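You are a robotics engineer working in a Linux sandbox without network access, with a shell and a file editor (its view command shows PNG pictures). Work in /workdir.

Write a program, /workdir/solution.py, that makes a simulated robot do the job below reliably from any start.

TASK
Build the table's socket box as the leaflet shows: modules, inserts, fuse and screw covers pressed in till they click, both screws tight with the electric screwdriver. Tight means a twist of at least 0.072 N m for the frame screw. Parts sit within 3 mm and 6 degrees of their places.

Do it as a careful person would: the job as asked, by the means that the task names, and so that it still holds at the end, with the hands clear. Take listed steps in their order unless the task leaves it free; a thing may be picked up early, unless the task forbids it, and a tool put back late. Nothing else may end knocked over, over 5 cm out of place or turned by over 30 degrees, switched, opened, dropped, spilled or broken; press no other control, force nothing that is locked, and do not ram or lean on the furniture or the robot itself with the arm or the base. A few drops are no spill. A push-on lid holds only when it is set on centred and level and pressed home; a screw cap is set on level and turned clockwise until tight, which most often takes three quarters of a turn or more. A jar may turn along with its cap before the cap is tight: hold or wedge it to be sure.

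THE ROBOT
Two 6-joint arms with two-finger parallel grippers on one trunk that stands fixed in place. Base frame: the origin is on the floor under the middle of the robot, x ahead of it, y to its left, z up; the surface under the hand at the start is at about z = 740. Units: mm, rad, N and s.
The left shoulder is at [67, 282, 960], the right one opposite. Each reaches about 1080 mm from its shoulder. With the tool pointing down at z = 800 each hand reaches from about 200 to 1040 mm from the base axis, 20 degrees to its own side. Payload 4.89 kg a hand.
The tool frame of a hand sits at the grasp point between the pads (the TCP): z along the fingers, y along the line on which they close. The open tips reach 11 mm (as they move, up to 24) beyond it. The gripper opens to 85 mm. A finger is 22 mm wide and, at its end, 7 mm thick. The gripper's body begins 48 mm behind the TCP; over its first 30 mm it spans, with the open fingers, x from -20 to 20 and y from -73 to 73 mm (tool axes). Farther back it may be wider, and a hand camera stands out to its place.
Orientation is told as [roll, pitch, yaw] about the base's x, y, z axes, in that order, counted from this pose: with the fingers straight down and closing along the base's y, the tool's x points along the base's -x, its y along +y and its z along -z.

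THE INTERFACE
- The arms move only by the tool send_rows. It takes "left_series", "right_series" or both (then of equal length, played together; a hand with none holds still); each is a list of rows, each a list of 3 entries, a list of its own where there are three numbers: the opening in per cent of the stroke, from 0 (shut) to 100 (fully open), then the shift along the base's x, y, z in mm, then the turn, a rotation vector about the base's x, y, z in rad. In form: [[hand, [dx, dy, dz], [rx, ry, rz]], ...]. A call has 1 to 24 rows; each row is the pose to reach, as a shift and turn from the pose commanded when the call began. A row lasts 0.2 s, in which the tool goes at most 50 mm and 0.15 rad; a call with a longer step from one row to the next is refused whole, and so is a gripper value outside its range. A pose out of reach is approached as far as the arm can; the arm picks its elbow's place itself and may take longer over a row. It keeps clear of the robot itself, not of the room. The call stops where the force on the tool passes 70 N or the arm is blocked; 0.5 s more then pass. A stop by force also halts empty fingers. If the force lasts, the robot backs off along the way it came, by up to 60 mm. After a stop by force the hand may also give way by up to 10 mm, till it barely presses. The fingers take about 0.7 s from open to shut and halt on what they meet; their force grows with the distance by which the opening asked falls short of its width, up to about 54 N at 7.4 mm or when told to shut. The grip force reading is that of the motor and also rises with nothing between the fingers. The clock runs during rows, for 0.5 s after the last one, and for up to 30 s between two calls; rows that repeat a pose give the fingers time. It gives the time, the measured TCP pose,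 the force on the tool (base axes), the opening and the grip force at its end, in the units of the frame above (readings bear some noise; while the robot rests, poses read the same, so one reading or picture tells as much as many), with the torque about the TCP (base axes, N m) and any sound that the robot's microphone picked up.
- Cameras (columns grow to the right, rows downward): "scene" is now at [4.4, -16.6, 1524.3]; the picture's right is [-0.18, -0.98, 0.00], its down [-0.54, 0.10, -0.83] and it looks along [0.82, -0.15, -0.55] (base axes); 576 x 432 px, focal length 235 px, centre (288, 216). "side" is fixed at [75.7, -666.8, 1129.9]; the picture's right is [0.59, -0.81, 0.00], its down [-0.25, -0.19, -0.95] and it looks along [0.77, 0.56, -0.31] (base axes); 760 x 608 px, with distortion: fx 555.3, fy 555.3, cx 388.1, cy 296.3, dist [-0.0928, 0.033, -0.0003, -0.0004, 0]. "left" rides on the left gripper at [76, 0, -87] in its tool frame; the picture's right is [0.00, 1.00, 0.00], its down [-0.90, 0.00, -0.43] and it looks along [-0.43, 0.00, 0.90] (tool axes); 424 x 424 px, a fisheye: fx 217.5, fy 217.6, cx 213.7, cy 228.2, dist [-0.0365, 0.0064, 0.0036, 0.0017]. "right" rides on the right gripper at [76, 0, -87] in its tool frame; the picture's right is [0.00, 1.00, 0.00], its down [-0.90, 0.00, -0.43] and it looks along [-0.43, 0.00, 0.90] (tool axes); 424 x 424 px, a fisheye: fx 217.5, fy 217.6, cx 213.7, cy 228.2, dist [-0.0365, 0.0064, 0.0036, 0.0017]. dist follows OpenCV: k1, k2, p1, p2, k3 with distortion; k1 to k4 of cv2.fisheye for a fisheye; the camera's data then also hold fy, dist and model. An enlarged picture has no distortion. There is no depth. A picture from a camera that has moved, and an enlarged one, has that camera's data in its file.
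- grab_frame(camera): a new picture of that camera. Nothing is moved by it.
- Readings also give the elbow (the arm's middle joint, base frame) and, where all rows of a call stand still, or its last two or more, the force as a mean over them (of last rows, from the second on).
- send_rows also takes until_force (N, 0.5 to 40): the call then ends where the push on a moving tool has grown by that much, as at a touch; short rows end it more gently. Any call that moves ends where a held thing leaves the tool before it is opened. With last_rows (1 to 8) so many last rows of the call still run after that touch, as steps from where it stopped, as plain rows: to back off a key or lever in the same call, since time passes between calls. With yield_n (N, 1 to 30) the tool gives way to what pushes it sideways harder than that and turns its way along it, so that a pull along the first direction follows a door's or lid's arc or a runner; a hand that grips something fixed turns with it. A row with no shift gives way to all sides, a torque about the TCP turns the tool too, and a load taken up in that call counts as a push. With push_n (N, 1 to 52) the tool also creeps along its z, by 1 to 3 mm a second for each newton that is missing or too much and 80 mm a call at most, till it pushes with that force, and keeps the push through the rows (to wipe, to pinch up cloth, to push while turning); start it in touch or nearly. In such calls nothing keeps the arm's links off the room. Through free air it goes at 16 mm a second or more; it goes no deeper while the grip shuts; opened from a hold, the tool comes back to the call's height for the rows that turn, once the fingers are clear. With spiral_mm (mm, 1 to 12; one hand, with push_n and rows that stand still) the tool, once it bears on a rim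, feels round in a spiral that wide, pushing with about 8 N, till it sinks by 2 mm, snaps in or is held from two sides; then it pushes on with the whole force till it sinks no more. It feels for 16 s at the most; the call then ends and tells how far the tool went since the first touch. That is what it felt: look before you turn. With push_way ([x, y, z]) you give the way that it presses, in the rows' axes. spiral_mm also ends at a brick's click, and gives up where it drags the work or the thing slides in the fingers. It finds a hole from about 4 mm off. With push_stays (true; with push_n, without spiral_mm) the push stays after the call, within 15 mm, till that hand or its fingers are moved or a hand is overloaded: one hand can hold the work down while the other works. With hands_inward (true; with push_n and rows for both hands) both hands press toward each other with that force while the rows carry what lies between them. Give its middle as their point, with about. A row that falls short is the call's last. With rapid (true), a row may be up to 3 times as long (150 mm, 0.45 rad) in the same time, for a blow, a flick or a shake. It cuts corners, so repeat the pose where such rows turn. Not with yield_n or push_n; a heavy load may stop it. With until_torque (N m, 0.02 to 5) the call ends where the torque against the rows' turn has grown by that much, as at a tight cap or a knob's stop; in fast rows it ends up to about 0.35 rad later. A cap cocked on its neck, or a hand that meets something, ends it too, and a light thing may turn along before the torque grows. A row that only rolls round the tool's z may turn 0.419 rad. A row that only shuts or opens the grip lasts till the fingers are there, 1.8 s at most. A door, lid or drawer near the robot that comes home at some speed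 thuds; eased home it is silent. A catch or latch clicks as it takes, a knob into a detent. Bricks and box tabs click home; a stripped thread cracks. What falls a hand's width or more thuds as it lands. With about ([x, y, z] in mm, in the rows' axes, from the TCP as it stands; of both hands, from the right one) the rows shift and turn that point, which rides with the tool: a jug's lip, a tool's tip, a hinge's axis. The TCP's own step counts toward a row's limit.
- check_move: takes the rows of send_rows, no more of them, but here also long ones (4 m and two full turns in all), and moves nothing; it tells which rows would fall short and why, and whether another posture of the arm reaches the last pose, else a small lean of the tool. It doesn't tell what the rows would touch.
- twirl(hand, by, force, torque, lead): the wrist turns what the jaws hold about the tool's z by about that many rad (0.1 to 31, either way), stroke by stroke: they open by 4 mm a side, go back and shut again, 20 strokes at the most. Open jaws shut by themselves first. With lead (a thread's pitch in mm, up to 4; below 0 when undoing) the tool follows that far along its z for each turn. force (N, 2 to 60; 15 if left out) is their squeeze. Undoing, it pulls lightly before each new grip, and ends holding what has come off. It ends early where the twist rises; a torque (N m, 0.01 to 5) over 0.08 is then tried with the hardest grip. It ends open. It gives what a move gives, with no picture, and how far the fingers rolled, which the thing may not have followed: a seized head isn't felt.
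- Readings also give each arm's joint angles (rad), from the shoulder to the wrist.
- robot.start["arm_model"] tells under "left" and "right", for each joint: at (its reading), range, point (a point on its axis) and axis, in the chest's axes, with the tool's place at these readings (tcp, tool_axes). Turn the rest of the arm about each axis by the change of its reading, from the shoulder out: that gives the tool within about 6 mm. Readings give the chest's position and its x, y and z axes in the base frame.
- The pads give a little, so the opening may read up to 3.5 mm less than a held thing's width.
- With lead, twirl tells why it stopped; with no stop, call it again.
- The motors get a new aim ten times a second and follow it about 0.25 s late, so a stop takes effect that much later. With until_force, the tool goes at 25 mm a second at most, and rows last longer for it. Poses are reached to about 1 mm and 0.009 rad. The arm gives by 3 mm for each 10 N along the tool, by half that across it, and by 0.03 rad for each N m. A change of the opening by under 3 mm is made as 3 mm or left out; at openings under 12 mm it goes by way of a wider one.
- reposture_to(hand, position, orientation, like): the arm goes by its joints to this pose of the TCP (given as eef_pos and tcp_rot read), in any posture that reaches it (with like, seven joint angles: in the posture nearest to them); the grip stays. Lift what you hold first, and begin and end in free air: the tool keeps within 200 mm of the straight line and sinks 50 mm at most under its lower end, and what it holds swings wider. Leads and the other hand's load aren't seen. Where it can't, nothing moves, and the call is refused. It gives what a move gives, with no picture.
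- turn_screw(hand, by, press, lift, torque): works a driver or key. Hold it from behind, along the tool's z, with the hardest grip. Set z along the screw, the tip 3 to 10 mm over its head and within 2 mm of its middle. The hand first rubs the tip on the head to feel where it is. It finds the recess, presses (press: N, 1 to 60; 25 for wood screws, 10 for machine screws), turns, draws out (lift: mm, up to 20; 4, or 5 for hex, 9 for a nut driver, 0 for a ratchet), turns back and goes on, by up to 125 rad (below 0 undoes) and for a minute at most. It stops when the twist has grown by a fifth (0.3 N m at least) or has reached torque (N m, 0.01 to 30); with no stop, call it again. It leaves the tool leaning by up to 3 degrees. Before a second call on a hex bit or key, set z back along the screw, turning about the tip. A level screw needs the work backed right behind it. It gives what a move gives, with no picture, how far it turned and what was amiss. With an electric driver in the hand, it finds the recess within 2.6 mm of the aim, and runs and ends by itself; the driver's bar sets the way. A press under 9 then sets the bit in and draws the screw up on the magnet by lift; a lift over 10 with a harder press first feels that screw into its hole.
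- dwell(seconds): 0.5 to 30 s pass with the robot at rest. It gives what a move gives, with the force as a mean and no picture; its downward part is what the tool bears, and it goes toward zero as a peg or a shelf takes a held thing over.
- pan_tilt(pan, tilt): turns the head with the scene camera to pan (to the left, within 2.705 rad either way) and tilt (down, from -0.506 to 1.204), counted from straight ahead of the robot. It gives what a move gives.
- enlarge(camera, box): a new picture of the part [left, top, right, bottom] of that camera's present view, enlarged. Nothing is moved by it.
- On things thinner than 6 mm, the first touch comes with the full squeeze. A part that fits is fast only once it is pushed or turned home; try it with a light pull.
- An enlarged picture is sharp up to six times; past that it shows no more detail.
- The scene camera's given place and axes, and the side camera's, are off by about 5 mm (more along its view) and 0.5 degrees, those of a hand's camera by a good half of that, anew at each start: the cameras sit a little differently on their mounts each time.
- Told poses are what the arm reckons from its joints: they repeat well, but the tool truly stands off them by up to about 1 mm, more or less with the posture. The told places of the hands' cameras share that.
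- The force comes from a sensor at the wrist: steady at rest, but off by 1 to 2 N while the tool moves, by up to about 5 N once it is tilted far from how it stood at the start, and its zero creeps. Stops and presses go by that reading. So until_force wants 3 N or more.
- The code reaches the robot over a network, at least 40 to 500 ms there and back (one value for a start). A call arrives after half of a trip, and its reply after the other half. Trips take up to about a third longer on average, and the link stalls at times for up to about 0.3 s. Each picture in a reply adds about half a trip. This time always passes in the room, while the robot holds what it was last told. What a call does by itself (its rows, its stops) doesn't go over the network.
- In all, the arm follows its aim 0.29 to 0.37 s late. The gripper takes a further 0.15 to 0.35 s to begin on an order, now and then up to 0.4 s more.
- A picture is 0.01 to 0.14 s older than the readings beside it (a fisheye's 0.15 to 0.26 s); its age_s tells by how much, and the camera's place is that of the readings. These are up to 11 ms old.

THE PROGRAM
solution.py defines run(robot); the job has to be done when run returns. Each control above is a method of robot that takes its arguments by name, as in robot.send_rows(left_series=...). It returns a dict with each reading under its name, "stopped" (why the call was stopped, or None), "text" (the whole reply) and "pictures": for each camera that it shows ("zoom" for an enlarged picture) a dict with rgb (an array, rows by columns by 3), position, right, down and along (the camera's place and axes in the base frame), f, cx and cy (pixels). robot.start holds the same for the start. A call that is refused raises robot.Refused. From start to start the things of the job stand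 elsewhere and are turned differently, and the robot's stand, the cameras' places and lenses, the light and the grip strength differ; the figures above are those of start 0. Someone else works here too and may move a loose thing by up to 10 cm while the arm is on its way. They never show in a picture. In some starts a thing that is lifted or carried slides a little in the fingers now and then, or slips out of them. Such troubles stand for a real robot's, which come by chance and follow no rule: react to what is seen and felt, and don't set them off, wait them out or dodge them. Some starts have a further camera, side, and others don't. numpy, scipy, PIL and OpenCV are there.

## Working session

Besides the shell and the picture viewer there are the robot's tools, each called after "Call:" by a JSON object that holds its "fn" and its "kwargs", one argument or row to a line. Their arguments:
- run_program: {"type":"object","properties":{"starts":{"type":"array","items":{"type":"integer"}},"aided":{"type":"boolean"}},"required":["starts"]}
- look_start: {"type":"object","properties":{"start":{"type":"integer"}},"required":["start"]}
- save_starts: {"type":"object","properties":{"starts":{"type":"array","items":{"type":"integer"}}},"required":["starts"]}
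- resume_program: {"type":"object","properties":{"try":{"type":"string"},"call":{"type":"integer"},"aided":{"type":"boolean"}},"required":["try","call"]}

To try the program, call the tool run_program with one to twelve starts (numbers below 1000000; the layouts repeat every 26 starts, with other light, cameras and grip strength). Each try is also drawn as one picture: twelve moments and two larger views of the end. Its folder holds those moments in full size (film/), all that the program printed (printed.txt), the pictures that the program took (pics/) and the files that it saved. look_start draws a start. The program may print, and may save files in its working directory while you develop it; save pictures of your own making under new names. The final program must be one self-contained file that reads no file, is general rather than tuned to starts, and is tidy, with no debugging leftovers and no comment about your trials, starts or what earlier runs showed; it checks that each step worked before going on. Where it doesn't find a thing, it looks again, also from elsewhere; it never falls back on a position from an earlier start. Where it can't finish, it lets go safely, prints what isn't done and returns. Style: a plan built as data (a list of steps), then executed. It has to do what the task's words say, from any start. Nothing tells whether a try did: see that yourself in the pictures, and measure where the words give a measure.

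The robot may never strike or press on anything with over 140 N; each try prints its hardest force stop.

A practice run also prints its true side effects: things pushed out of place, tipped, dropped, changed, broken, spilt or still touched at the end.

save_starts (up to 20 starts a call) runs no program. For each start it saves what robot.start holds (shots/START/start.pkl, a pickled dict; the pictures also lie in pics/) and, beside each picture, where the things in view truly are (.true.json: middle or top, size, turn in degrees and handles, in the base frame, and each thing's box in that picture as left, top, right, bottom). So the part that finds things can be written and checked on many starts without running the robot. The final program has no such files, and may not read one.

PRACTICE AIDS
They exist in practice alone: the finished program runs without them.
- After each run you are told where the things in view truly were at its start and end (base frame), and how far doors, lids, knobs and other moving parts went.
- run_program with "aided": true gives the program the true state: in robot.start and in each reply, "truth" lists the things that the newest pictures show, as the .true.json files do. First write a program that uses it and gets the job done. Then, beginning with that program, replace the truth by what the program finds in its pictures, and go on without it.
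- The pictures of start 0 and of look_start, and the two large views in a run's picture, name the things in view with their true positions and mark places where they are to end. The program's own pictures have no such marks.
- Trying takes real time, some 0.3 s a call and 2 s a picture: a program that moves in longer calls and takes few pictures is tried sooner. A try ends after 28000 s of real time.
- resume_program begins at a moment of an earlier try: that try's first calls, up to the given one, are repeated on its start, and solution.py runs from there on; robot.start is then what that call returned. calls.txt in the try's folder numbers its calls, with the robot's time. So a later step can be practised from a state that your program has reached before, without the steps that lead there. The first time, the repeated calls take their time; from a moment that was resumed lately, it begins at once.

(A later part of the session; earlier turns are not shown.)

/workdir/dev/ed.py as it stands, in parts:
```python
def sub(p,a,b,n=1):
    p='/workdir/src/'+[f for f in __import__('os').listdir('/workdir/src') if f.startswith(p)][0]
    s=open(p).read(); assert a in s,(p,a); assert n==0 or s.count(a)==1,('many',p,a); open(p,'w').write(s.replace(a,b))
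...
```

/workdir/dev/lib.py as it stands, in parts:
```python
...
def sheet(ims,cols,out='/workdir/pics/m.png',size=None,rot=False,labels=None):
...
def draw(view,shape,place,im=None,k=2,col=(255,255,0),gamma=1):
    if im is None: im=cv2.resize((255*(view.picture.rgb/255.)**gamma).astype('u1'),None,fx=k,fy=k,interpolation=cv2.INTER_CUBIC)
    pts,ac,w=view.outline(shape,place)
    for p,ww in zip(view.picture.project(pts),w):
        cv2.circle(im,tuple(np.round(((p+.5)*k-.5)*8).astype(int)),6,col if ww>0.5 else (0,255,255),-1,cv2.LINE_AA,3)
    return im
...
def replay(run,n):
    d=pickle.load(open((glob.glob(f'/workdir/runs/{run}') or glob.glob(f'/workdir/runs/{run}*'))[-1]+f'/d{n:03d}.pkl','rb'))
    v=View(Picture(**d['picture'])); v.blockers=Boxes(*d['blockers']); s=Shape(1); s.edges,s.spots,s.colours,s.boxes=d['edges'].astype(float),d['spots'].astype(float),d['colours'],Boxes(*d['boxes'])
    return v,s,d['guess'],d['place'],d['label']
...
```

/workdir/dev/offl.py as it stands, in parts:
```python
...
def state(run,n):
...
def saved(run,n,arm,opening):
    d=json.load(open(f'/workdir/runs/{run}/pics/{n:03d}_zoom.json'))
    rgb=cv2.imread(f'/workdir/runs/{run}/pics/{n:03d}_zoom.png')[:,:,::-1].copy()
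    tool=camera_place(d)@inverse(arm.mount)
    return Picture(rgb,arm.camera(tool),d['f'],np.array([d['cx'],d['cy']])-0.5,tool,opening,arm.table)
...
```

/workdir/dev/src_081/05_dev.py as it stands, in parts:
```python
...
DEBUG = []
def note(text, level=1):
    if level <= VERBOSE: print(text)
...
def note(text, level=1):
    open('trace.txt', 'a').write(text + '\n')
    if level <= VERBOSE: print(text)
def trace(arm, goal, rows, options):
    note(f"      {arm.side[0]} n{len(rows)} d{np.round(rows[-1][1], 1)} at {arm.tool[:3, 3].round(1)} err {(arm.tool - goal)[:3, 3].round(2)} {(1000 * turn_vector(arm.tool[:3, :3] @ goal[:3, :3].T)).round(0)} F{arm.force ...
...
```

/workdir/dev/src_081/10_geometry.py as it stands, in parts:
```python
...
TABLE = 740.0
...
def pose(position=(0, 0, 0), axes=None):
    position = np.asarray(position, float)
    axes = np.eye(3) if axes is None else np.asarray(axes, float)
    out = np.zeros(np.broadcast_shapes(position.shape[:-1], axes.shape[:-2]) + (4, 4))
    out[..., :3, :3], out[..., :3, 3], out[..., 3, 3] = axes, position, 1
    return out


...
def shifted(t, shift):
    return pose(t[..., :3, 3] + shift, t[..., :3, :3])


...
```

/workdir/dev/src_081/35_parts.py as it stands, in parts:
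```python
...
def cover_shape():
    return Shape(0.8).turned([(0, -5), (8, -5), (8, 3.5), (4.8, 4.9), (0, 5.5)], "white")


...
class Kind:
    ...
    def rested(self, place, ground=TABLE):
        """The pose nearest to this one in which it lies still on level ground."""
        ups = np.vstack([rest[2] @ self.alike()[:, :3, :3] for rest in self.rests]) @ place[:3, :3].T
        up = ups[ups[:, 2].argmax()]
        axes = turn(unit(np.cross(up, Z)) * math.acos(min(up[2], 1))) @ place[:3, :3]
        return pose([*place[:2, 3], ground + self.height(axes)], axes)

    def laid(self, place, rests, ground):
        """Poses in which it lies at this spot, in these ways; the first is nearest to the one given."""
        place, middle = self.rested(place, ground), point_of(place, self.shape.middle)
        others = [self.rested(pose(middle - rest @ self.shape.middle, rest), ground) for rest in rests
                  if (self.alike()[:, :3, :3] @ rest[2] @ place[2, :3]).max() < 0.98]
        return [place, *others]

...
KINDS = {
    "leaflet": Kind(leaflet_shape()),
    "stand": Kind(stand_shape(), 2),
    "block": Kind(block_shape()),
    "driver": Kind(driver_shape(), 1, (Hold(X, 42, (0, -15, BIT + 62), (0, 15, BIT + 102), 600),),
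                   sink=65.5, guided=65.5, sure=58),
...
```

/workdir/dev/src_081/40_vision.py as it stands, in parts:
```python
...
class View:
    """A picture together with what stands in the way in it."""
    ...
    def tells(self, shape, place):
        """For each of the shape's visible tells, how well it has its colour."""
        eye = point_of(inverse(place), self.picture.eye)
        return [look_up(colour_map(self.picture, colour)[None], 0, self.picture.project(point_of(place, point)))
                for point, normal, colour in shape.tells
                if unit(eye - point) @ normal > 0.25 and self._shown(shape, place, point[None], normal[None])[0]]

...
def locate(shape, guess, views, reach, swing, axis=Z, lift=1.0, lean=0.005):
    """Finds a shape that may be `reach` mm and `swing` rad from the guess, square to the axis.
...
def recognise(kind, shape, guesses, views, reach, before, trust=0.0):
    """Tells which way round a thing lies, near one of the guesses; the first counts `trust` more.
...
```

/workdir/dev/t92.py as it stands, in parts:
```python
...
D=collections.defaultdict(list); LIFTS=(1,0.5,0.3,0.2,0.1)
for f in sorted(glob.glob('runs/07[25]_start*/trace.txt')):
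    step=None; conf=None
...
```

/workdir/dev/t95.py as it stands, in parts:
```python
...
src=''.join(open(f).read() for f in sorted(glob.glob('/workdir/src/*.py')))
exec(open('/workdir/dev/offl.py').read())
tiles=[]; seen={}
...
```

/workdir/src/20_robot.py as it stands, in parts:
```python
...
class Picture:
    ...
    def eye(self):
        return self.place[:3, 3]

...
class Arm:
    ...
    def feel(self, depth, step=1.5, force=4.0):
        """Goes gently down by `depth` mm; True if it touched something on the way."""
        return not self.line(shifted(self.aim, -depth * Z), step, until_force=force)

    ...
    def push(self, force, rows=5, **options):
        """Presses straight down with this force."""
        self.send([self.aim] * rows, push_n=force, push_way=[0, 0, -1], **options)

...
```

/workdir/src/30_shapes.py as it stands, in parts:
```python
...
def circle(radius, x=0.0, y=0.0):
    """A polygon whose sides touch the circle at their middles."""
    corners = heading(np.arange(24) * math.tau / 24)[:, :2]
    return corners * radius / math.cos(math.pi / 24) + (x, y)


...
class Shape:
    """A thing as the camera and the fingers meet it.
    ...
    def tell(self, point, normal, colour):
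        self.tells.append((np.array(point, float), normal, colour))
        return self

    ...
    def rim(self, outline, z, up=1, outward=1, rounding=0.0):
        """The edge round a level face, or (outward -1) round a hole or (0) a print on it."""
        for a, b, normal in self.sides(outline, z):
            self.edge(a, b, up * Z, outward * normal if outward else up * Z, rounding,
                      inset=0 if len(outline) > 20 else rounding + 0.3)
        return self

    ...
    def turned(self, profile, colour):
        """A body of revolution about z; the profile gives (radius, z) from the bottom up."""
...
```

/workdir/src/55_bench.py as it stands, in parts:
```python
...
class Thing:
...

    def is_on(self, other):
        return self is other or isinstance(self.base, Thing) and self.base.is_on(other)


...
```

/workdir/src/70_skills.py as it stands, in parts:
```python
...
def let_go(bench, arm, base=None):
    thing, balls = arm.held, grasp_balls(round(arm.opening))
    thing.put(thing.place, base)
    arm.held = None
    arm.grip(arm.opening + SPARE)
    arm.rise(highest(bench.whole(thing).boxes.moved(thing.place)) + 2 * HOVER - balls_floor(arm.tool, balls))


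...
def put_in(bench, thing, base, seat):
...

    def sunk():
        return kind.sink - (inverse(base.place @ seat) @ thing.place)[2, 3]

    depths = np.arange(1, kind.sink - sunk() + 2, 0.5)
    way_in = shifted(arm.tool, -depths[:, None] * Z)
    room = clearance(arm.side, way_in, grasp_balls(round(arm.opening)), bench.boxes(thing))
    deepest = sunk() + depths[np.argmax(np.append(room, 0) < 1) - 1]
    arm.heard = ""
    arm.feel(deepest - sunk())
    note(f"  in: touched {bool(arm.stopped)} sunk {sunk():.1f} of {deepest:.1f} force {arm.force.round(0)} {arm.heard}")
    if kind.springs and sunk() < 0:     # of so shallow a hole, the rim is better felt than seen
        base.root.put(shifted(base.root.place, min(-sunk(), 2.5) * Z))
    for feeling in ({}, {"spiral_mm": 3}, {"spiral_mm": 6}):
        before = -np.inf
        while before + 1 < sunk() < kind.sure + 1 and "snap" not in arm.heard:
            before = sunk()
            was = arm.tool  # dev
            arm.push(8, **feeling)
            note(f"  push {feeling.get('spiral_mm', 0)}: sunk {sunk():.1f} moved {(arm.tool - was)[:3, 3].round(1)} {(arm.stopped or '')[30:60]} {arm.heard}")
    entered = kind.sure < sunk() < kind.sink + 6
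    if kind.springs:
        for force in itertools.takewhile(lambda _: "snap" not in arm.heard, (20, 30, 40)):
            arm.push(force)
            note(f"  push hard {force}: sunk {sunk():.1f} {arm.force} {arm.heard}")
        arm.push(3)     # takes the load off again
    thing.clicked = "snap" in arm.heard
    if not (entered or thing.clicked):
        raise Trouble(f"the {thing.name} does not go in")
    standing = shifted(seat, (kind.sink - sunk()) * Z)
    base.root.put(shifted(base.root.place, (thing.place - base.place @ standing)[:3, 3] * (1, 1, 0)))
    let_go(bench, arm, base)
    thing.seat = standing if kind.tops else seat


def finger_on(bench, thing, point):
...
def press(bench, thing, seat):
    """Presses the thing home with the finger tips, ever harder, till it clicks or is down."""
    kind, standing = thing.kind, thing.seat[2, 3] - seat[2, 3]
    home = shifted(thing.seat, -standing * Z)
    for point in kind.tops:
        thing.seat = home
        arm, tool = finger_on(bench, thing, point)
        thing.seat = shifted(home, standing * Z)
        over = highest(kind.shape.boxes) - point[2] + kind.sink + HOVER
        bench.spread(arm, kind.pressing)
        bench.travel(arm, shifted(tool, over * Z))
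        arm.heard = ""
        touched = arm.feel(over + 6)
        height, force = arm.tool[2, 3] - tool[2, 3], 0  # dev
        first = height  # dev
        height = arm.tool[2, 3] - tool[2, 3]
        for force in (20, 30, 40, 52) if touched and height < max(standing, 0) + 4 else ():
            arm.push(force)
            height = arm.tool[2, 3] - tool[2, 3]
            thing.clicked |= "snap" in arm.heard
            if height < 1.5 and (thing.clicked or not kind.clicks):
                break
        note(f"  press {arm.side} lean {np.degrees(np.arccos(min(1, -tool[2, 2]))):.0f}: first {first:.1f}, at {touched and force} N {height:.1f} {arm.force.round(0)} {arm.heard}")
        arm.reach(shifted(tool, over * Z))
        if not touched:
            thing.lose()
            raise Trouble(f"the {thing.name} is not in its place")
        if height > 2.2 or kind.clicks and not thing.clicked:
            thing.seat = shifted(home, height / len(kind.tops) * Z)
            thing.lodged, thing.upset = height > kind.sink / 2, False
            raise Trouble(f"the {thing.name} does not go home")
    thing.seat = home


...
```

```bash
cd /workdir && for f in $(grep -l "heard: pop'" runs/*/trace.txt); do awk -v f=$f '/^ck /{c=$0} /heard: pop./ && /^      /{print f, c, "::", substr($0,7,150)}' $f; done | sed -E 's/runs\///; s/\/trace.txt//; s/err.*F\[/F[/' | cut -c1-170; sed -n 330,500p src/40_vision.py
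```

```text
051_start5 ck 1206 20 fit in the cover 1 :: l n2 d[-0.1 -0.3  5.2] at [818.9 110.7 827.3] F[-2.  0.  2.] w0.0   ['heard: pop']
052_start14 ck 1773 20 fit in the cover 1 :: r n2 d[-0.5  0.3  5.2] at [ 817.6 -176.8  827. ] F[0. 1. 1.] w0.0   ['heard: pop']
052_start25 ck 954 21 fit in the cover 2 :: r n2 d[-0.7  0.   5.3] at [ 873.  -230.3  827.8] F[ 0. -0.  3.] w0.0   ['heard: pop']
058_start33 ck 731 20 fit in the cover 1 :: r n2 d[0.  0.1 5.6] at [ 798.5 -234.9  828.8] F[-0. -0.  1.] w0.0   ['heard: pop']
058_start33 ck 764 21 fit in the cover 2 :: r n1 d[0. 0. 0.] at [791.2  79.5 819.7] F[-1. -1.  1.] w23.6   ['heard: pop']
058_start33 ck 764 21 fit in the cover 2 :: r n2 d[-1.1 -0.3  4.6] at [790.1  75.8 827.6] F[ 2. -0.  4.] w0.0   ['heard: pop']
059_start32 ck 836 20 fit in the cover 1 :: l n2 d[-0.6  0.3  4.4] at [802.7 215.5 827.4] F[ 1. -1.  4.] w0.0   ['heard: pop']
059_start34 ck 1069 21 fit in the cover 2 :: r n2 d[-0.2 -0.   4.6] at [ 749.6 -134.4  827.8] F[ 1. -0.  3.] w0.0   ['heard: pop']
059_start41 ck 830 21 fit in the cover 2 :: r n2 d[1.1 0.6 4.4] at [812.6 -89.3 827.9] F[1. 0. 1.] w0.0   ['heard: pop']
059_start46 ck 1209 20 fit in the cover 1 :: r n2 d[-1.4 -0.6  4.8] at [ 788.1 -160.2  827.2] F[ 1. -0.  2.] w0.0   ['heard: pop']
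059_start46 ck 1241 21 fit in the cover 2 :: l n2 d[-0.4 -0.   5.7] at [787.5 149.9 829.2] F[-1.  1.  1.] w0.0   ['heard: pop']
072_start77 ck 859 20 fit in the cover 1 :: r n1 d[0. 0. 0.] at [892.6  74.4 817.3] F[ 0. -0.  0.] w23.9   ['heard: pop']
072_start81 ck 856 20 fit in the cover 1 :: r n11 d[  0.    0.  -13.7] at [851.6 -88.6 826.2] F[0. 1. 2.] w0.0 {'until_force': 4.0} stopped in row 8 (right han
072_start82 ck 829 20 fit in the cover 1 :: r n2 d[0.7 0.  6.4] at [ 832.5 -190.7  829.6] F[-0. -0. -1.] w0.0   ['heard: pop']
072_start84 ck 855 21 fit in the cover 2 :: r n1 d[0. 0. 0.] at [801.8 211.  816.7] F[1. 4. 5.] w23.7   ['heard: pop']
072_start85 ck 832 20 fit in the cover 1 :: r n1 d[0. 0. 0.] at [ 796.8 -240.6  815.2] F[ 0. -1.  1.] w24.8   ['heard: pop']
075_start89 ck 748 20 fit in the cover 1 :: l n1 d[0. 0. 0.] at [835.4 205.6 819.9] F[-1.  1.  0.] w23.7   ['heard: pop']
075_start92 ck 1135 21 fit in the cover 2 :: r n1 d[0. 0. 0.] at [810.5 136.7 817.1] F[ 2. -1. -2.] w24.8   ['heard: pop']
075_start94 ck 855 21 fit in the cover 2 :: r n2 d[-0.4 -0.3  6.3] at [ 847.4 -256.9  830. ] F[-1.  1.  0.] w0.0   ['heard: pop']
080_start104 ck 1006 20 fit in the cover 1 :: r n1 d[0. 0. 0.] at [ 850.8 -245.6  817.3] F[-1. -1.  0.] w24.9   ['heard: pop']
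080_start107 ck 1221 20 fit in the cover 1 :: r n1 d[0. 0. 0.] at [852.5 -92.3 818.7] F[-1. -1.  1.] w23.7   ['heard: pop']
080_start108 ck 851 21 fit in the cover 2 :: r n1 d[0. 0. 0.] at [825.6 121.8 819.3] F[-0. -1.  0.] w23.5   ['heard: pop']
080_start98 ck 890 20 fit in the cover 1 :: r n1 d[0. 0. 0.] at [ 794.  -162.9  816.9] F[-1. -0. -0.] w24.8   ['heard: pop']
080_start98 ck 890 20 fit in the cover 1 :: r n2 d[-0.3  0.2  7.3] at [ 792.8 -158.9  830.7] F[-1. -0. -0.] w0.0   ['heard: pop']
    weight, score, telling, place = ways[0]
    twins = place @ alike[:None if kind.symmetry else 1]
    return min(twins, key=lambda twin: gap(twin, before)[1]), score, min(weight - (ways + [(0,)])[1][0], telling)


def locate_held(shape, guess, views):
    """Finds a shape between the fingers, where it may have slid or swung; gives its pose and support.

    The pictures tell little along their line of sight, so slides across it, down and out of the hand are tried first.
    """
    def merit(found):
        place, support = found
        return (support + 0.6 * colour_share(sights, place) + 0.25 * np.mean(views[-1].tells(shape, place) or 0.7)
                - 0.035 * np.linalg.norm((place - guess)[:3, 3] * (1, 1, 0.6)) - 0.5 * gap(place, guess)[1])

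    sights, picture = [(view, shape) for view in views], views[-1].picture
    closing, sight, slack = picture.tool[:3, 1], picture.place[:3, 2], max(1, gap(picture.tool, guess)[0] / 40)
    snug = firmness(closing, 0.1, 0.001, 0.1, 0.001) / slack ** 2
    fits = [fit(sights, guess, snug)]
    if fits[0][1] < 0.78 or gap(fits[0][0], guess)[0] > 1:
        for way, least, most in ((unit(np.cross(closing, sight)), -7, 7), (-Z, 1, 12), (picture.tool[:3, 2], 1, 12)):
            fits.append(fit(sights, search(sights, [guess], np.arange(least, most, 0.3)[:, None] * way, 0.3), snug))
    if max(support for _, support in fits) < 0.7:
        swung, _ = locate(shape, guess, views, 9, min(0.35, 25 / shape.size), closing, 0.1, 0.001)
        fits.append(fit(sights, shifted(swung, (guess - swung)[:3, 3] @ sight * sight * (shape.size < 40)), snug))
    return max(fits, key=merit)


def locate_in(pictures, others, shape, guess, swing):
    """Locates a shape in those of the pictures that show most of it."""
    views = [View(picture, others) for picture in pictures]
    shown = np.array([len(view.outline(shape, guess)[0]) for view in views])
    order = [k for k in np.argsort(-shown)[:2 if shape.size < 150 else 6] if shown[k] > 0.3 * shown.max()]
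    return locate(shape, guess, [views[k] for k in order], min(4 + shape.size / 9, 16), swing)


class TopView:
    """The table as seen from above, put together from several pictures."""
    CELL = 2.0
    ORIGIN, CELLS = np.array([480.0, -760.0]), (380, 760)

    def __init__(self, pictures, known):
        self.pictures, self.known = pictures, known
        self.clear = [self._clear(picture) for picture in pictures]
        self.bare = self.colour("table", TABLE) > 0.5
        _, patches = cv2.connectedComponents(cv2.morphologyEx(np.uint8(self.bare), cv2.MORPH_OPEN, np.ones((11, 11))))
        largest = np.bincount(patches.ravel(), patches.ravel() > 0).argmax()
        self.on_table = cv2.fillConvexPoly(np.zeros(self.CELLS, np.uint8),
                                           cv2.convexHull(cv2.findNonZero(np.uint8(patches == largest))), 1)

    @classmethod
    def floor_plan(cls):
        """For each cell, its point just over the table."""
        cells = np.stack(np.meshgrid(*map(np.arange, cls.CELLS), indexing="ij"), -1)
        return np.dstack([cls.ORIGIN + cls.CELL * cells, np.full(cls.CELLS, TABLE + 5)])

    def inland(self, points):
        """How far these points lie from the table's edge."""
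        depth = cv2.distanceTransform(np.pad(self.on_table[1:-1, 1:-1], 1), cv2.DIST_L2, 3) * self.CELL
        return look_up(depth[None], 0, ((points[..., :2] - self.ORIGIN) / self.CELL)[..., ::-1])

    def _clear(self, picture):
        """The pixels that show neither the hand nor a thing that is known already."""
        clear = np.ones(picture.rgb.shape[:2], np.float32)
        for corners in (self.known.grown(2) + hand_boxes(picture.opening).moved(picture.tool)).corners():
            if ((corners - picture.eye) @ picture.place[:3, 2]).min() > 5:
                cv2.fillConvexPoly(clear, cv2.convexHull(np.int32(picture.project(corners))), 0)
        return clear

    def colour(self, name, level):
        """For each cell, how well it has this colour in the pictures that show it."""
        to_base = np.array([[0, self.CELL, self.ORIGIN[0]], [self.CELL, 0, self.ORIGIN[1]], [0, 0, level]])
        total = np.zeros(self.CELLS + (2,), np.float32)
        for picture, clear in zip(self.pictures, self.clear):
            lens = np.array([[picture.f, 0, picture.centre[0]], [0, picture.f, picture.centre[1]], Z])
            warp = lens @ picture.place[:3, :3].T @ (to_base - np.outer(picture.eye, Z))
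            layers = cv2.GaussianBlur(np.dstack([colour_map(picture, name) * clear, clear]), (0, 0),
                                      0.4 * self.CELL * picture.f / (picture.eye[2] - level))
            ahead = warp[2, 0] * np.arange(self.CELLS[1]) + warp[2, 1] * np.arange(self.CELLS[0])[:, None]
            total += (ahead + warp[2, 2] > 0)[..., None] * cv2.warpPerspective(
                layers, warp, self.CELLS[::-1], flags=cv2.INTER_LINEAR | cv2.WARP_INVERSE_MAP)
        return total[..., 0] / np.maximum(total[..., 1], 0.5)

    def candidates(self, kind, shape, ground):
        """The poses at which the table shows a patch of the shape's main colour and its form, and how well."""
        rest = kind.rests[0]
        points, normals, height = shape.spots[:, :3], shape.spots[:, 3:], kind.height(rest)
        shown = (normals @ rest[2] > 0.3) & ~shape.boxes.grown(-0.2).hide(points + 0.4 * normals, 1e5 * rest[2])
        name = Counter(shape.colours[shown]).most_common(1)[0][0]
        spots = points[shown & (shape.colours == name)] @ rest.T
        colour = self.colour(name, ground + height + spots[:, 2].mean())
        size, moat = np.linalg.norm(spots[:, :2], axis=1).max(), 2 + 2 * shape.spacing + 0.3 * height
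        half = math.ceil((size + moat + 8) / self.CELL)
        best, headings = np.zeros(self.CELLS, np.float32), np.zeros(self.CELLS)
        for angle in np.arange(0, math.tau, min(8 / size, 0.5)):
            inner = np.zeros((2 * half + 1,) * 2, np.float32)
            np.add.at(inner, tuple(np.int32(np.rint((spots @ turn(angle * Z).T)[:, :2] / self.CELL) + half).T), 1)
            away = cv2.distanceTransform(np.uint8(inner == 0), cv2.DIST_L2, 3) * self.CELL
            outer = (away > moat) & (away < moat + 8)
            match = cv2.filter2D(colour, -1, inner / inner.sum() - 0.7 * outer / outer.sum(),
                                 borderType=cv2.BORDER_CONSTANT)
            headings[match > best] = angle
            best = np.maximum(best, match)
        if height < 6:      # what is so low has bare table all round it
            ring = cv2.circle(np.zeros((17, 17), np.float32), (8, 8), 8, 1)
            best *= cv2.filter2D(np.float32(self.bare), -1, ring / ring.sum())
        best *= cv2.erode(self.on_table, np.ones((5, 25)), borderValue=0) | (size > 100)
        for _ in range(3):
            cell = np.unravel_index(best.argmax(), best.shape)
            if best[cell] < 0.15:
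                return
            spot = [*(self.ORIGIN + self.CELL * np.array(cell)), ground + height]
            yield pose(spot, turn(headings[cell] * Z) @ rest), best[cell]
            cv2.circle(best, (int(cell[1]), int(cell[0])), int(min(size, 30) / self.CELL + 4), 0, -1)

    def find(self, kind, shape, rests, ground=TABLE):
        """The best match for this shape in the pictures: its pose and its score."""
        best, most = (None, 0.0), 0.0
        for found, match in self.candidates(kind, shape, ground):
            for guess in kind.laid(found, rests, ground) if match > most else ():
                place, score = locate_in(self.pictures, self.known, shape, guess, kind.swing(guess))
                apart = shape.size > 100 or self.known.distance(point_of(place, shape.middle)) > 2
                if score * match > most and score > kind.seen and apart:
                    best, most = (place, score), score * match
        return best

    def find_askew(self, kind, near):
        """The best match near this pose for a long, thin thing that leans or lies on another: its pose and support."""
        def places(guesses):
            x, y, lift, yaw, pitch, roll = guesses[..., None]
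            axes = turn(yaw * Z) @ kind.rested(near)[:3, :3] @ turn(pitch * Y) @ turn(roll * X)
            lowest = (axes[:, 2] @ shape.boxes.corners().reshape(-1, 3).T).min(1, keepdims=True)
            return pose((near[0, 3] + x) * X + (near[1, 3] + y) * Y + (TABLE - lowest + lift.clip(0)) * Z, axes)

        def misfits(guesses):
            points, total, count = apply(places(guesses), inner), 0, 0.2
            for picture, likeness in maps:
                pixels = picture.project(points)
                shown = picture.inside(pixels)
                total, count = total + shown * look_up(likeness[None], 0, pixels), count + shown
            return -(total / count).mean(1)

        shape, maps, fits = kind.shape, [], []
        inner = shape.boxes.grown(-2.2).points(14)[::3]
        for picture, clear in zip(self.pictures, self.clear):
            colour = np.float32(colour_map(picture, shape.colours[-1]))
            close = np.exp(-cv2.distanceTransform(np.uint8(colour * clear < 0.5), cv2.DIST_L2, 3) / 10)
            if picture.inside(picture.project(near[:3, 3]), -250):
                maps.append((picture, np.where(clear, (close + colour) / 2, np.maximum(0.3, 0.8 * colour))))
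        sights = [(View(picture, self.known), shape) for picture, _ in maps]
        for roll in (0, 0, 0.5, -0.5, 0.85, -0.85, 1.1, -1.1):
            bounds = [(-110, 110), (-130, 130), (-50, 60), (-0.7, 0.7), (-0.2, 0.2), (roll - 0.2, roll + 0.2)]
            best = differential_evolution(misfits, bounds, popsize=40, maxiter=120, tol=0.001, polish=False,
                                          vectorized=True, updating="deferred", seed=len(fits)).x
            fits.append(fit(sights, places(best[:, None])[0], firmness(Z, 10, 0.1, 10, 0.2), (10, 8, 6, 4, 3, 2, 2)))
        return max(fits, key=lambda found: found[1])


def calibrate(arm):
    """Finds where the hand's camera truly sits, by the open fingers in its picture."""
    picture = arm.photo(point_of(arm.tool, (0, 0, 0)), 62)
    mount = picture.place = inverse(picture.tool) @ picture.place
    view = View(picture)
    view.blockers = Boxes()
    sights = [(view, finger_shape())]
    fingers = search(sights, [pose()], grid([X, Y, Z], 10, 0.9), 0.9)
    fingers, support = fit(sights, fingers, firmness(Z, 3, 0.004, 3, 0.004), expected=pose())
    if support > 0.8:
        arm.camera_fix = inverse(arm.mount) @ inverse(fingers) @ mount
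    return support > 0.8
```

```bash
cd /workdir && ls runs/081_start116/pics | grep png | sort -n | awk -F_ '$1>930' | tr '\n' ' '; cat runs/081_start116/printed.txt; cat dev/pp.py; cat dev/offl.py
```

```text
935_zoom.png 940_zoom.png 950_zoom.png 952_zoom.png 985_zoom.png 987_zoom.png 989_zoom.png 991_zoom.png 993_zoom.png 995_zoom.png 999_zoom.png 1001_zoom.png 1003_zoom.png 1005_zoom.png 1007_zoom.png 1009_zoom.png 1013_zoom.png 1022_zoom.png 1025_zoom.png 1027_zoom.png 1029_zoom.png 1031_zoom.png 1033_zoom.png 1037_zoom.png 1039_zoom.png 1041_zoom.png 1043_zoom.png 1045_zoom.png 1047_zoom.png 1049_zoom.png 1052_zoom.png 1055_zoom.png 1058_zoom.png 1062_zoom.png 1067_zoom.png 1077_zoom.png 1079_zoom.png 1095_zoom.png 1102_zoom.png 1104_zoom.png 1106_zoom.png 1108_zoom.png 1110_zoom.png 1112_zoom.png 1116_zoom.png 1118_zoom.png 1120_zoom.png 1122_zoom.png 1124_zoom.png 1126_zoom.png 1130_zoom.png 1134_zoom.png 1137_zoom.png 1140_zoom.png 1143_zoom.png 1147_zoom.png 1156_zoom.png 1158_zoom.png 1173_zoom.png 1181_zoom.png 1183_zoom.png 1185_zoom.png 1187_zoom.png 1189_zoom.png 1191_zoom.png 1195_zoom.png 1197_zoom.png 1199_zoom.png 1201_zoom.png 1203_zoom.png 1205_zoom.png 1207_zoom.png 1210_zoom.png 1213_zoom.png 1216_zoom.png 1219_zoom.png 1224_zoom.png 1233_zoom.png 1250_zoom.png 1257_zoom.png 1259_zoom.png 1261_zoom.png 1263_zoom.png 1265_zoom.png 1267_zoom.png 1271_zoom.png 1273_zoom.png 1275_zoom.png 1277_zoom.png 1279_zoom.png 1281_zoom.png 1283_zoom.png 1286_zoom.png 1289_zoom.png 1292_zoom.png 1295_zoom.png 1300_zoom.png 1310_zoom.png 1312_zoom.png 1327_zoom.png fit in the grommet: the grommet is not where it was
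fit in the cover 2: the cover 2 does not go home
fit in the cover 2: the fingers missed the cover 2
fit in the cover 2: the cover 2 does not go in
fit in the cover 2: the cover 2 does not go in
fit in the cover 2: the cover 2 does not go in
fit in the cover 2: the cover 2 does not go in
Not done: fit in the cover 2
import sys,glob,cv2,numpy as np,os
run=glob.glob(f'/workdir/runs/{sys.argv[1]}*')[-1]
fs=[glob.glob(f'{run}/pics/{int(n):03d}_*.png')[0] for n in sys.argv[2].split(',')]
size=int(sys.argv[3]) if len(sys.argv)>3 else 400; cols=min(len(fs),1600//size)
M=np.zeros(((len(fs)+cols-1)//cols*size,cols*size,3),'u1')
for k,f in enumerate(fs):
    im=cv2.resize(cv2.imread(f),(size,size),interpolation=cv2.INTER_AREA); cv2.putText(im,os.path.basename(f)[:-4],(3,14),0,0.5,(0,255,255),1)
    M[k//cols*size:(k//cols+1)*size,k%cols*size:(k%cols+1)*size]=im
cv2.imwrite('/workdir/pics/m.png',M)
exec(open('/workdir/dev/lib.py').read())
def state(run,n):
    st=pickle.load(open(glob.glob(f'/workdir/runs/{run}/ck{n}.pkl')[-1],'rb'))
    b=Bench.__new__(Bench); b.things={k:Thing(k) for k in THINGS}; b.arms={}
    for s,d in st['arms'].items():
        a=b.arms[s]=Arm.__new__(Arm); a.__dict__.update(d); a.held=a.held and b.things[a.held]
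    for k,(base,seat) in st['things'].items(): b[k].base,b[k].seat=base and (b.things.get(base) or b.arms[base]),seat
    for k,f in st.get('flags',{}).items(): b[k].__dict__.update(f)
    b.top=TopView.__new__(TopView); b.top.on_table=st['on_table']
    return b
def saved(run,n,arm,opening):
    d=json.load(open(f'/workdir/runs/{run}/pics/{n:03d}_zoom.json'))
    rgb=cv2.imread(f'/workdir/runs/{run}/pics/{n:03d}_zoom.png')[:,:,::-1].copy()
    tool=camera_place(d)@inverse(arm.mount)
    return Picture(rgb,arm.camera(tool),d['f'],np.array([d['cx'],d['cy']])-0.5,tool,opening,arm.table)
def rv(a,b): return np.degrees(turn_vector(a[:3,:3]@b[:3,:3].T))
```

```bash
cd /workdir && python3 dev/pp.py 081_start116 935,940,950,952,1013,1022,1049,1052,1055,1058,1062,1067,1077,1079,1095 320
```

```text
(no output)
```

View /workdir/pics/m.png

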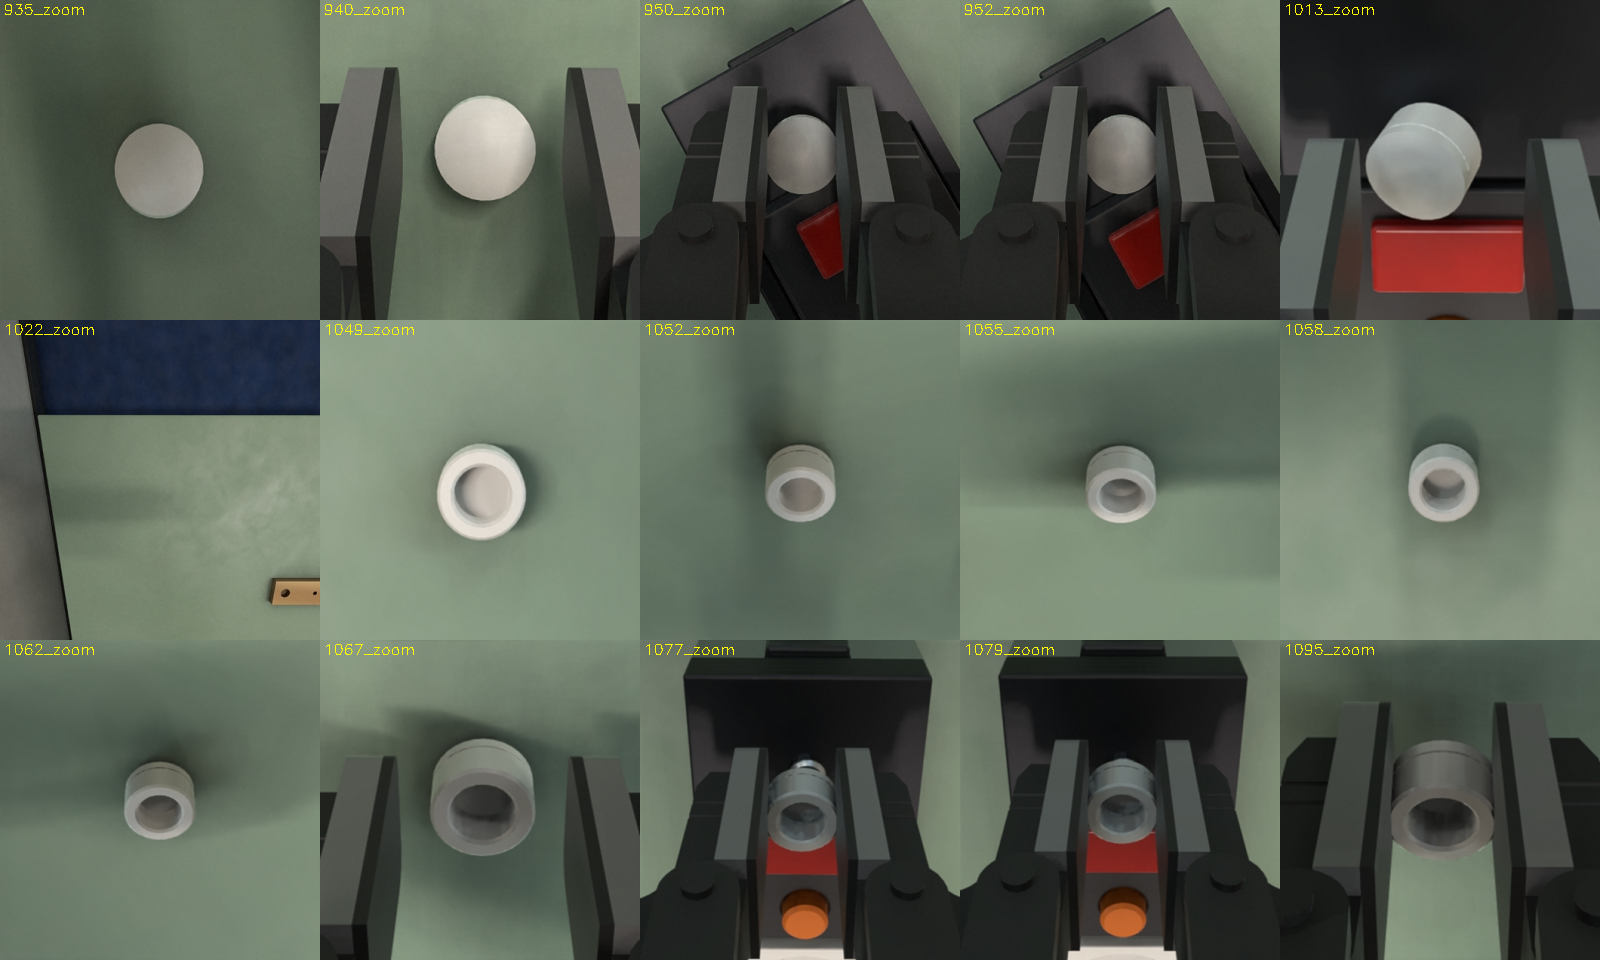

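```bash
cd /workdir && cat dev/ed.py dev/lib.py && cat > /tmp/e1.py <<'EOF'
exec(open('/workdir/dev/ed.py').read())
sub('35', '''    return Shape(0.8).turned([(0, -5), (8, -5), (8, 3.5), (4.8, 4.9), (0, 5.5)], "white")
''', '''    shape = Shape(0.8).turned([(5.2, -5), (8, -5), (8, 3.5), (4.8, 4.9), (0, 5.5)], "white")
    for x, y in circle(5)[::3]:
        shape.tell((x, y, 4.8), Z, "not edge").tell((x, y, -5), -Z, "edge")
    return shape.rim(circle(5.2), -5, -1, -1)
''')
sub('55', '''    def is_on(self, other):''', '''    def listen(self, arm):
        """Whether it has clicked home, by what was last heard of its catch: a snap as it took, or a pop as it let go."""
        snap, pop = arm.heard.rfind("snap"), arm.heard.rfind("pop")
        self.clicked = self.clicked if snap == pop else snap > pop
        return self.clicked

    def is_on(self, other):''')
sub('70', '''    arm.heard = ""
    arm.feel(deepest - sunk())
''', '''    arm.heard, thing.clicked = "", False
    arm.feel(deepest - sunk())
''')
sub('70', '''kind.sure + 1 and "snap" not in arm.heard:''', '''kind.sure + 1 and not thing.listen(arm):''')
sub('70', '''itertools.takewhile(lambda _: "snap" not in arm.heard, (20, 30, 40))''', '''itertools.takewhile(lambda _: not thing.listen(arm), (20, 30, 40))''')
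sub('70', '''    thing.clicked = "snap" in arm.heard
    if not (entered or thing.clicked):
''', '''    if not (thing.listen(arm) or entered):
''')
sub('70', '''    let_go(bench, arm, base)
    thing.seat = standing if kind.tops else seat
''', '''    let_go(bench, arm, base)
    thing.listen(arm)
    thing.seat = standing if kind.tops else seat
''')
sub('70', '''    """Presses the thing home with the finger tips, ever harder, till it clicks or is down."""''',
'''    """Presses the thing home with the finger tips, ever harder, till it clicks or is down.

    A springy one may pop off again if it has only just clicked, so it gets the full force and is let up gently.
    """''')
sub('70', '''        for force in (20, 30, 40, 52) if touched and height < max(standing, 0) + 4 else ():
            arm.push(force)
            height = arm.tool[2, 3] - tool[2, 3]
            thing.clicked |= "snap" in arm.heard
            if height < 1.5 and (thing.clicked or not kind.clicks):
                break
''', '''        for force in forces if touched and height < max(standing, 0) + 4 else ():
            arm.push(force)
            height = arm.tool[2, 3] - tool[2, 3]
            note(f"    {force} N {height:.1f} {arm.heard}", 2)
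            if height < 1.5 and (thing.listen(arm) or not kind.clicks) and not kind.springs:
                break
''')
sub('70', '''    home = shifted(thing.seat, -standing * Z)
''', '''    home, forces = shifted(thing.seat, -standing * Z), (20, 30, 40, 52) + (20, 3) * kind.springs
''')
sub('70', '''        if height > 2.2 or kind.clicks and not thing.clicked:
''', '''        if not thing.listen(arm) and kind.clicks or height > 2.2:
''')
EOF
python3 /tmp/e1.py && sh dev/mk.sh && grep -n "def press" -A40 src/70_skills.py
```

```text
def sub(p,a,b,n=1):
    p='/workdir/src/'+[f for f in __import__('os').listdir('/workdir/src') if f.startswith(p)][0]
    s=open(p).read(); assert a in s,(p,a); assert n==0 or s.count(a)==1,('many',p,a); open(p,'w').write(s.replace(a,b))
def cut(p,a,b,new=''):
    p='/workdir/src/'+[f for f in __import__('os').listdir('/workdir/src') if f.startswith(p)][0]
    s=open(p).read(); i=s.index(a); j=s.index(b,i); open(p,'w').write(s[:i]+new+s[j:])
import glob,pickle,sys,json,os,time
exec('\n'.join(open(f).read() for f in sorted(glob.glob('/workdir/src/*.py'))))
np.set_printoptions(suppress=True,precision=2,linewidth=170)
def pic(d): return Picture(d['rgb'],d['place'],d['f'],d['centre'],d['tool'],d['opening'])
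def load(folder):
    d=pickle.load(open(folder+'/data.pkl','rb'))
    return [pic(p) for p in d['survey']],{s:[pic(p) for p in v] for s,v in d['fingers'].items()}
def sheet(ims,cols,out='/workdir/pics/m.png',size=None,rot=False,labels=None):
    ims=[np.ascontiguousarray(i[::-1,::-1] if rot else i) for i in ims]
    if size: ims=[cv2.resize(i,(size,int(size*i.shape[0]/i.shape[1])),interpolation=cv2.INTER_AREA if size<i.shape[1] else cv2.INTER_CUBIC) for i in ims]
    H=max(i.shape[0] for i in ims);W=max(i.shape[1] for i in ims)
    M=np.zeros(((len(ims)+cols-1)//cols*H,cols*W,3),np.uint8)
    for k,im in enumerate(ims):
        if labels: im=im.copy(); cv2.putText(im,str(labels[k]),(3,12),0,0.4,(255,255,0),1)
        M[k//cols*H:k//cols*H+im.shape[0],k%cols*W:k%cols*W+im.shape[1]]=im
    cv2.imwrite(out,M[:,:,::-1])
def truths(s):
    T={}
    for f in glob.glob(f'/workdir/shots/{s}/pics/*.true.json'):
        for t in json.load(open(f))['things']: T[(t['name'],tuple(t['centre']))]=t
    return list(T.values())
def draw(view,shape,place,im=None,k=2,col=(255,255,0),gamma=1):
    if im is None: im=cv2.resize((255*(view.picture.rgb/255.)**gamma).astype('u1'),None,fx=k,fy=k,interpolation=cv2.INTER_CUBIC)
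    pts,ac,w=view.outline(shape,place)
    for p,ww in zip(view.picture.project(pts),w):
        cv2.circle(im,tuple(np.round(((p+.5)*k-.5)*8).astype(int)),6,col if ww>0.5 else (0,255,255),-1,cv2.LINE_AA,3)
    return im
NAMES={'socket':'housing','power':'inlet','cable':'grommet','trim':'frame','switch':'switch','mains':'mains','charger':'charger','grey':'grey carrier','beige':'beige carrier','blue':'blue insert','yellow':'yellow insert','purple':'purple insert','green':'green insert','fuse':'fuse','frame':'screw','screw':'cover'}
def true_pose(t):
    name=NAMES[t['name'].split()[0]]; k=KINDS[name]; yaw=math.radians(t['yaw'])+(math.pi if t['tilt']>45 else 0)
    R=turn(yaw*Z)@k.rests[0]
    return name,pose([*t['centre'][:2],TABLE+k.height(k.rests[0])],R)
def fix_of(p):
    q=Picture(p.rgb,inverse(p.tool)@p.place,p.f,p.centre,pose(),p.opening)
    v=View(q); v.blockers=Boxes(); S=[(v,finger_shape())]
    g=search(S,[pose()],grid([X,Y,Z],9,0.9),0.9)
    g,sup=fit(S,g,firmness(Z,3,0.004,3,0.004),expected=pose())
    return inverse(q.place)@inverse(g)@q.place,sup
def survey_of(s):
    f=f'/workdir/dev/survey{s}.pkl'
    if not os.path.exists(f):
        S,F=load(f'/workdir/runs/013_start{s}')
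        for i,side in enumerate(SIDES):
            fix,sup=fix_of(F[side][0]); print(s,side,fix[:3,3],round(sup,2))
            for p in S[6*i:6*i+6]: p.place=p.place@fix
        pickle.dump([dict(rgb=p.rgb,place=p.place,f=p.f,centre=p.centre,tool=p.tool,opening=p.opening) for p in S],open(f,'wb'))
    S=[pic(d) for d in pickle.load(open(f,'rb'))]
    for i in (0,6):
        w=np.median(np.vstack([p.rgb[120:300:4,120:300:4].reshape(-1,3) for p in S[i:i+6]]),0)+3
        for p in S[i:i+6]: p.table=w
    return S
def closeups(folder):
    places,out=pickle.load(open(folder+'/data.pkl','rb'))
    return places,[(n,side,Picture(**d)) for n,side,d in out]
def kind_of(n): return KINDS[n.rstrip(' 12')]
def others_of(places,*names): return sum((kind_of(n).shape.boxes.moved(P) for n,P in places.items() if n not in names and P is not None),Boxes())
def replay(run,n):
    d=pickle.load(open((glob.glob(f'/workdir/runs/{run}') or glob.glob(f'/workdir/runs/{run}*'))[-1]+f'/d{n:03d}.pkl','rb'))
    v=View(Picture(**d['picture'])); v.blockers=Boxes(*d['blockers']); s=Shape(1); s.edges,s.spots,s.colours,s.boxes=d['edges'].astype(float),d['spots'].astype(float),d['colours'],Boxes(*d['boxes'])
    return v,s,d['guess'],d['place'],d['label']
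def rests_data():
    out=[]
    for f in sorted(glob.glob('/workdir/runs/04[6-9]*/rests.pkl')):
        for name,k,place,views,tr in pickle.load(open(f,'rb')):
            vs=[]
            for d in views:
                v=View(Picture(**d['picture'])); v.blockers=Boxes(*d['blockers']); vs.append(v)
            out.append((name,k,place,vs,tr))
    return out
def crop(v,place,r=22,size=200):
    q=v.picture.project(place[:3,3]); s=v.picture.scale(place[:3,3])*r
    M=np.array([[size/2/s,0,size/2-q[0]*size/2/s],[0,size/2/s,size/2-q[1]*size/2/s]])
    return cv2.warpAffine((255*(v.picture.rgb/255.)**0.75).astype('u1'),M,(size,size),flags=cv2.INTER_CUBIC)
351:def press(bench, thing, seat):
352-    """Presses the thing home with the finger tips, ever harder, till it clicks or is down.
353-
354-    A springy one may pop off again if it has only just clicked, so it gets the full force and is let up gently.
355-    """
356-    kind, standing = thing.kind, thing.seat[2, 3] - seat[2, 3]
357-    home, forces = shifted(thing.seat, -standing * Z), (20, 30, 40, 52) + (20, 3) * kind.springs
358-    for point in kind.tops:
359-        thing.seat = home
360-        arm, tool = finger_on(bench, thing, point)
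361-        thing.seat = shifted(home, standing * Z)
362-        over = highest(kind.shape.boxes) - point[2] + kind.sink + HOVER
363-        bench.spread(arm, kind.pressing)
364-        bench.travel(arm, shifted(tool, over * Z))
365-        arm.heard = ""
366-        touched = arm.feel(over + 6)
367-        height, force = arm.tool[2, 3] - tool[2, 3], 0  # dev
368-        first = height  # dev
369-        height = arm.tool[2, 3] - tool[2, 3]
370-        for force in forces if touched and height < max(standing, 0) + 4 else ():
371-            arm.push(force)
372-            height = arm.tool[2, 3] - tool[2, 3]
373-            note(f"    {force} N {height:.1f} {arm.heard}", 2)
374-            if height < 1.5 and (thing.listen(arm) or not kind.clicks) and not kind.springs:
375-                break
376-        note(f"  press {arm.side} lean {np.degrees(np.arccos(min(1, -tool[2, 2]))):.0f}: first {first:.1f}, at {touched and force} N {height:.1f} {arm.force.round(0)} {arm.heard}")
377-        arm.reach(shifted(tool, over * Z))
378-        if not touched:
379-            thing.lose()
380-            raise Trouble(f"the {thing.name} is not in its place")
381-        if not thing.listen(arm) and kind.clicks or height > 2.2:
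382-            thing.seat = shifted(home, height / len(kind.tops) * Z)
383-            thing.lodged, thing.upset = height > kind.sink / 2, False
384-            raise Trouble(f"the {thing.name} does not go home")
385-    thing.seat = home
386-
387-
388-def fit_in(bench, thing, base, seat):
389-    put_in(bench, thing, base, seat)
390-    press(bench, thing, seat)
391-
```

```bash
cd /workdir && cat > /tmp/e2.py <<'EOF'
exec(open('/workdir/dev/ed.py').read())
sub('70', '''        arm.reach(shifted(tool, over * Z))
        if not touched:
''', '''        arm.reach(shifted(tool, over * Z))
        thing.listen(arm)
        if not touched:
''')
sub('70', '''        if not thing.listen(arm) and kind.clicks or height > 2.2:
''', '''        if height > 2.2 or kind.clicks and not thing.clicked:
''')
EOF
python3 /tmp/e2.py; cat > /tmp/t1.py <<'EOF'
exec(open('/workdir/dev/offl.py').read())
b=state('080_start98',925); arm=b.arms['right']; arm.camera_fix=np.eye(4)
k=KINDS['cover']; ims=[]
def tri(run,ns):
    vs=[View(saved(run,n,arm,24)) for n in ns]
    for v in vs: v.picture.table=np.median(v.picture.rgb[::4,::4],(0,1))+3
    p=vs[0].picture; d=p.place[:3,2]; c=p.eye+d*(745-p.eye[2])/d[2]
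    g=k.rested(pose(c))
    DEBUG[:]=[g]
    for vv,gs,reach in ((vs[:1],[g],8),(vs,k.laid(g,k.rests,TABLE),24)):
        place,score,lead=recognise(k,k.shape,gs,vv,reach,g)
        print(ns,place[:3,3],place[2,:3],round(score,2),round(lead,1))
    for v in vs: ims.append(draw(v,k.shape,locate(k.shape,place,[v],1.5,0.01)[0],gamma=0.75))
tri('081_start116',[1049,1052,1055,1058,1062])
tri('081_start116',[1130,1134,1137,1140,1143])
tri('081_start116',[1207,1210,1213,1216,1219])
sheet(ims,5,size=320)
EOF
python3 /tmp/t1.py
cat > /tmp/t2.py <<'EOF'
exec(open('/workdir/dev/offl.py').read())
k=KINDS['cover']; from collections import defaultdict
R=defaultdict(list)
for run in sorted(glob.glob('/workdir/runs/07[25]_*')+glob.glob('/workdir/runs/080_*')):
    for l in open(run+'/trace.txt'):
        if l.startswith('  #') and 'cover' in l and ('inspect' in l or 'round' in l or 'confirm' in l): R[run].append(int(l.split()[0][1:]))
    for f in sorted(glob.glob(run+'/d*.jpg'))[-30:]:
        n=int(f[-7:-4])
        try: v,s,g,p,label=replay(os.path.basename(run),n)
        except Exception: continue
        if 'cover' in label:
            t=v.tells(k.shape,p)
            R[label.split()[0]].append((round(float(np.mean(t or 1)),2),len(t),os.path.basename(run),n))
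for key in ('inspect','round','confirm','held'):
    r=sorted(R[key]); print(key,len(r),np.percentile([x[0] for x in r],[0,10,50]) if r else '',r[:6])
EOF
python3 /tmp/t2.py
```

```text
[(np.float64(0.0), np.float64(0.0), 0)]
[1049, 1052, 1055, 1058, 1062] [938.75 559.17 745.  ] [0. 0. 1.] 0.0 0.0
[(np.float64(5.3), np.float64(0.19), 90), (np.float64(4.3), np.float64(0.05), 0), (np.float64(3.4), np.float64(0.16), 90), (np.float64(2.0), np.float64(0.17), 90)]
[1049, 1052, 1055, 1058, 1062] [897.38 560.13 747.99] [-1. -0.  0.] 0.19 0.9
[(np.float64(0.0), np.float64(0.0), 0)]
[1130, 1134, 1137, 1140, 1143] [858.09 332.59 745.  ] [0. 0. 1.] 0.0 0.0
[(np.float64(6.8), np.float64(0.2), 6), (np.float64(5.8), np.float64(0.25), 90), (np.float64(4.8), np.float64(0.22), 90), (np.float64(3.7), np.float64(0.24), 90)]
[1130, 1134, 1137, 1140, 1143] [826.68 345.18 745.04] [ 0. -0.  1.] 0.2 1.0
[(np.float64(0.0), np.float64(0.0), 0)]
[1207, 1210, 1213, 1216, 1219] [946.06 314.   745.  ] [0. 0. 1.] 0.0 0.0
[(np.float64(3.3), np.float64(0.03), 4), (np.float64(0.9), np.float64(0.06), 90), (np.float64(-0.3), np.float64(0.0), 90), (np.float64(-0.3), np.float64(0.0), 90)]
[1207, 1210, 1213, 1216, 1219] [915.95 285.4  745.  ] [ 0. -0.  1.] 0.03 2.4
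inspect 74 [0.   0.98 1.  ] [(0.0, 8, '072_start79', 136), (0.94, 8, '080_start103', 151), (0.94, 8, '080_start107', 195), (0.97, 8, '075_start97', 149), (0.97, 8, '080_start105', 119), (0.97, 8, '080_start106', 126)]
round 8 [0.75 0.88 0.99] [(0.75, 8, '072_start79', 140), (0.93, 8, '072_start79', 135), (0.99, 8, '072_start79', 138), (0.99, 8, '072_start79', 139), (1.0, 7, '072_start79', 133), (1.0, 8, '072_start79', 132)]
confirm 74 [0.62 0.78 0.93] [(0.62, 8, '072_start75', 154), (0.68, 8, '075_start96', 148), (0.73, 8, '075_start93', 134), (0.73, 8, '080_start99', 138), (0.74, 8, '075_start96', 162), (0.76, 8, '075_start92', 174)]
held 135 [0.21 0.3  0.42] [(0.21, 8, '072_start83', 129), (0.24, 8, '072_start83', 131), (0.25, 8, '080_start107', 193), (0.27, 8, '080_start101', 140), (0.27, 8, '080_start107', 191), (0.28, 8, '072_start76', 154)]
```

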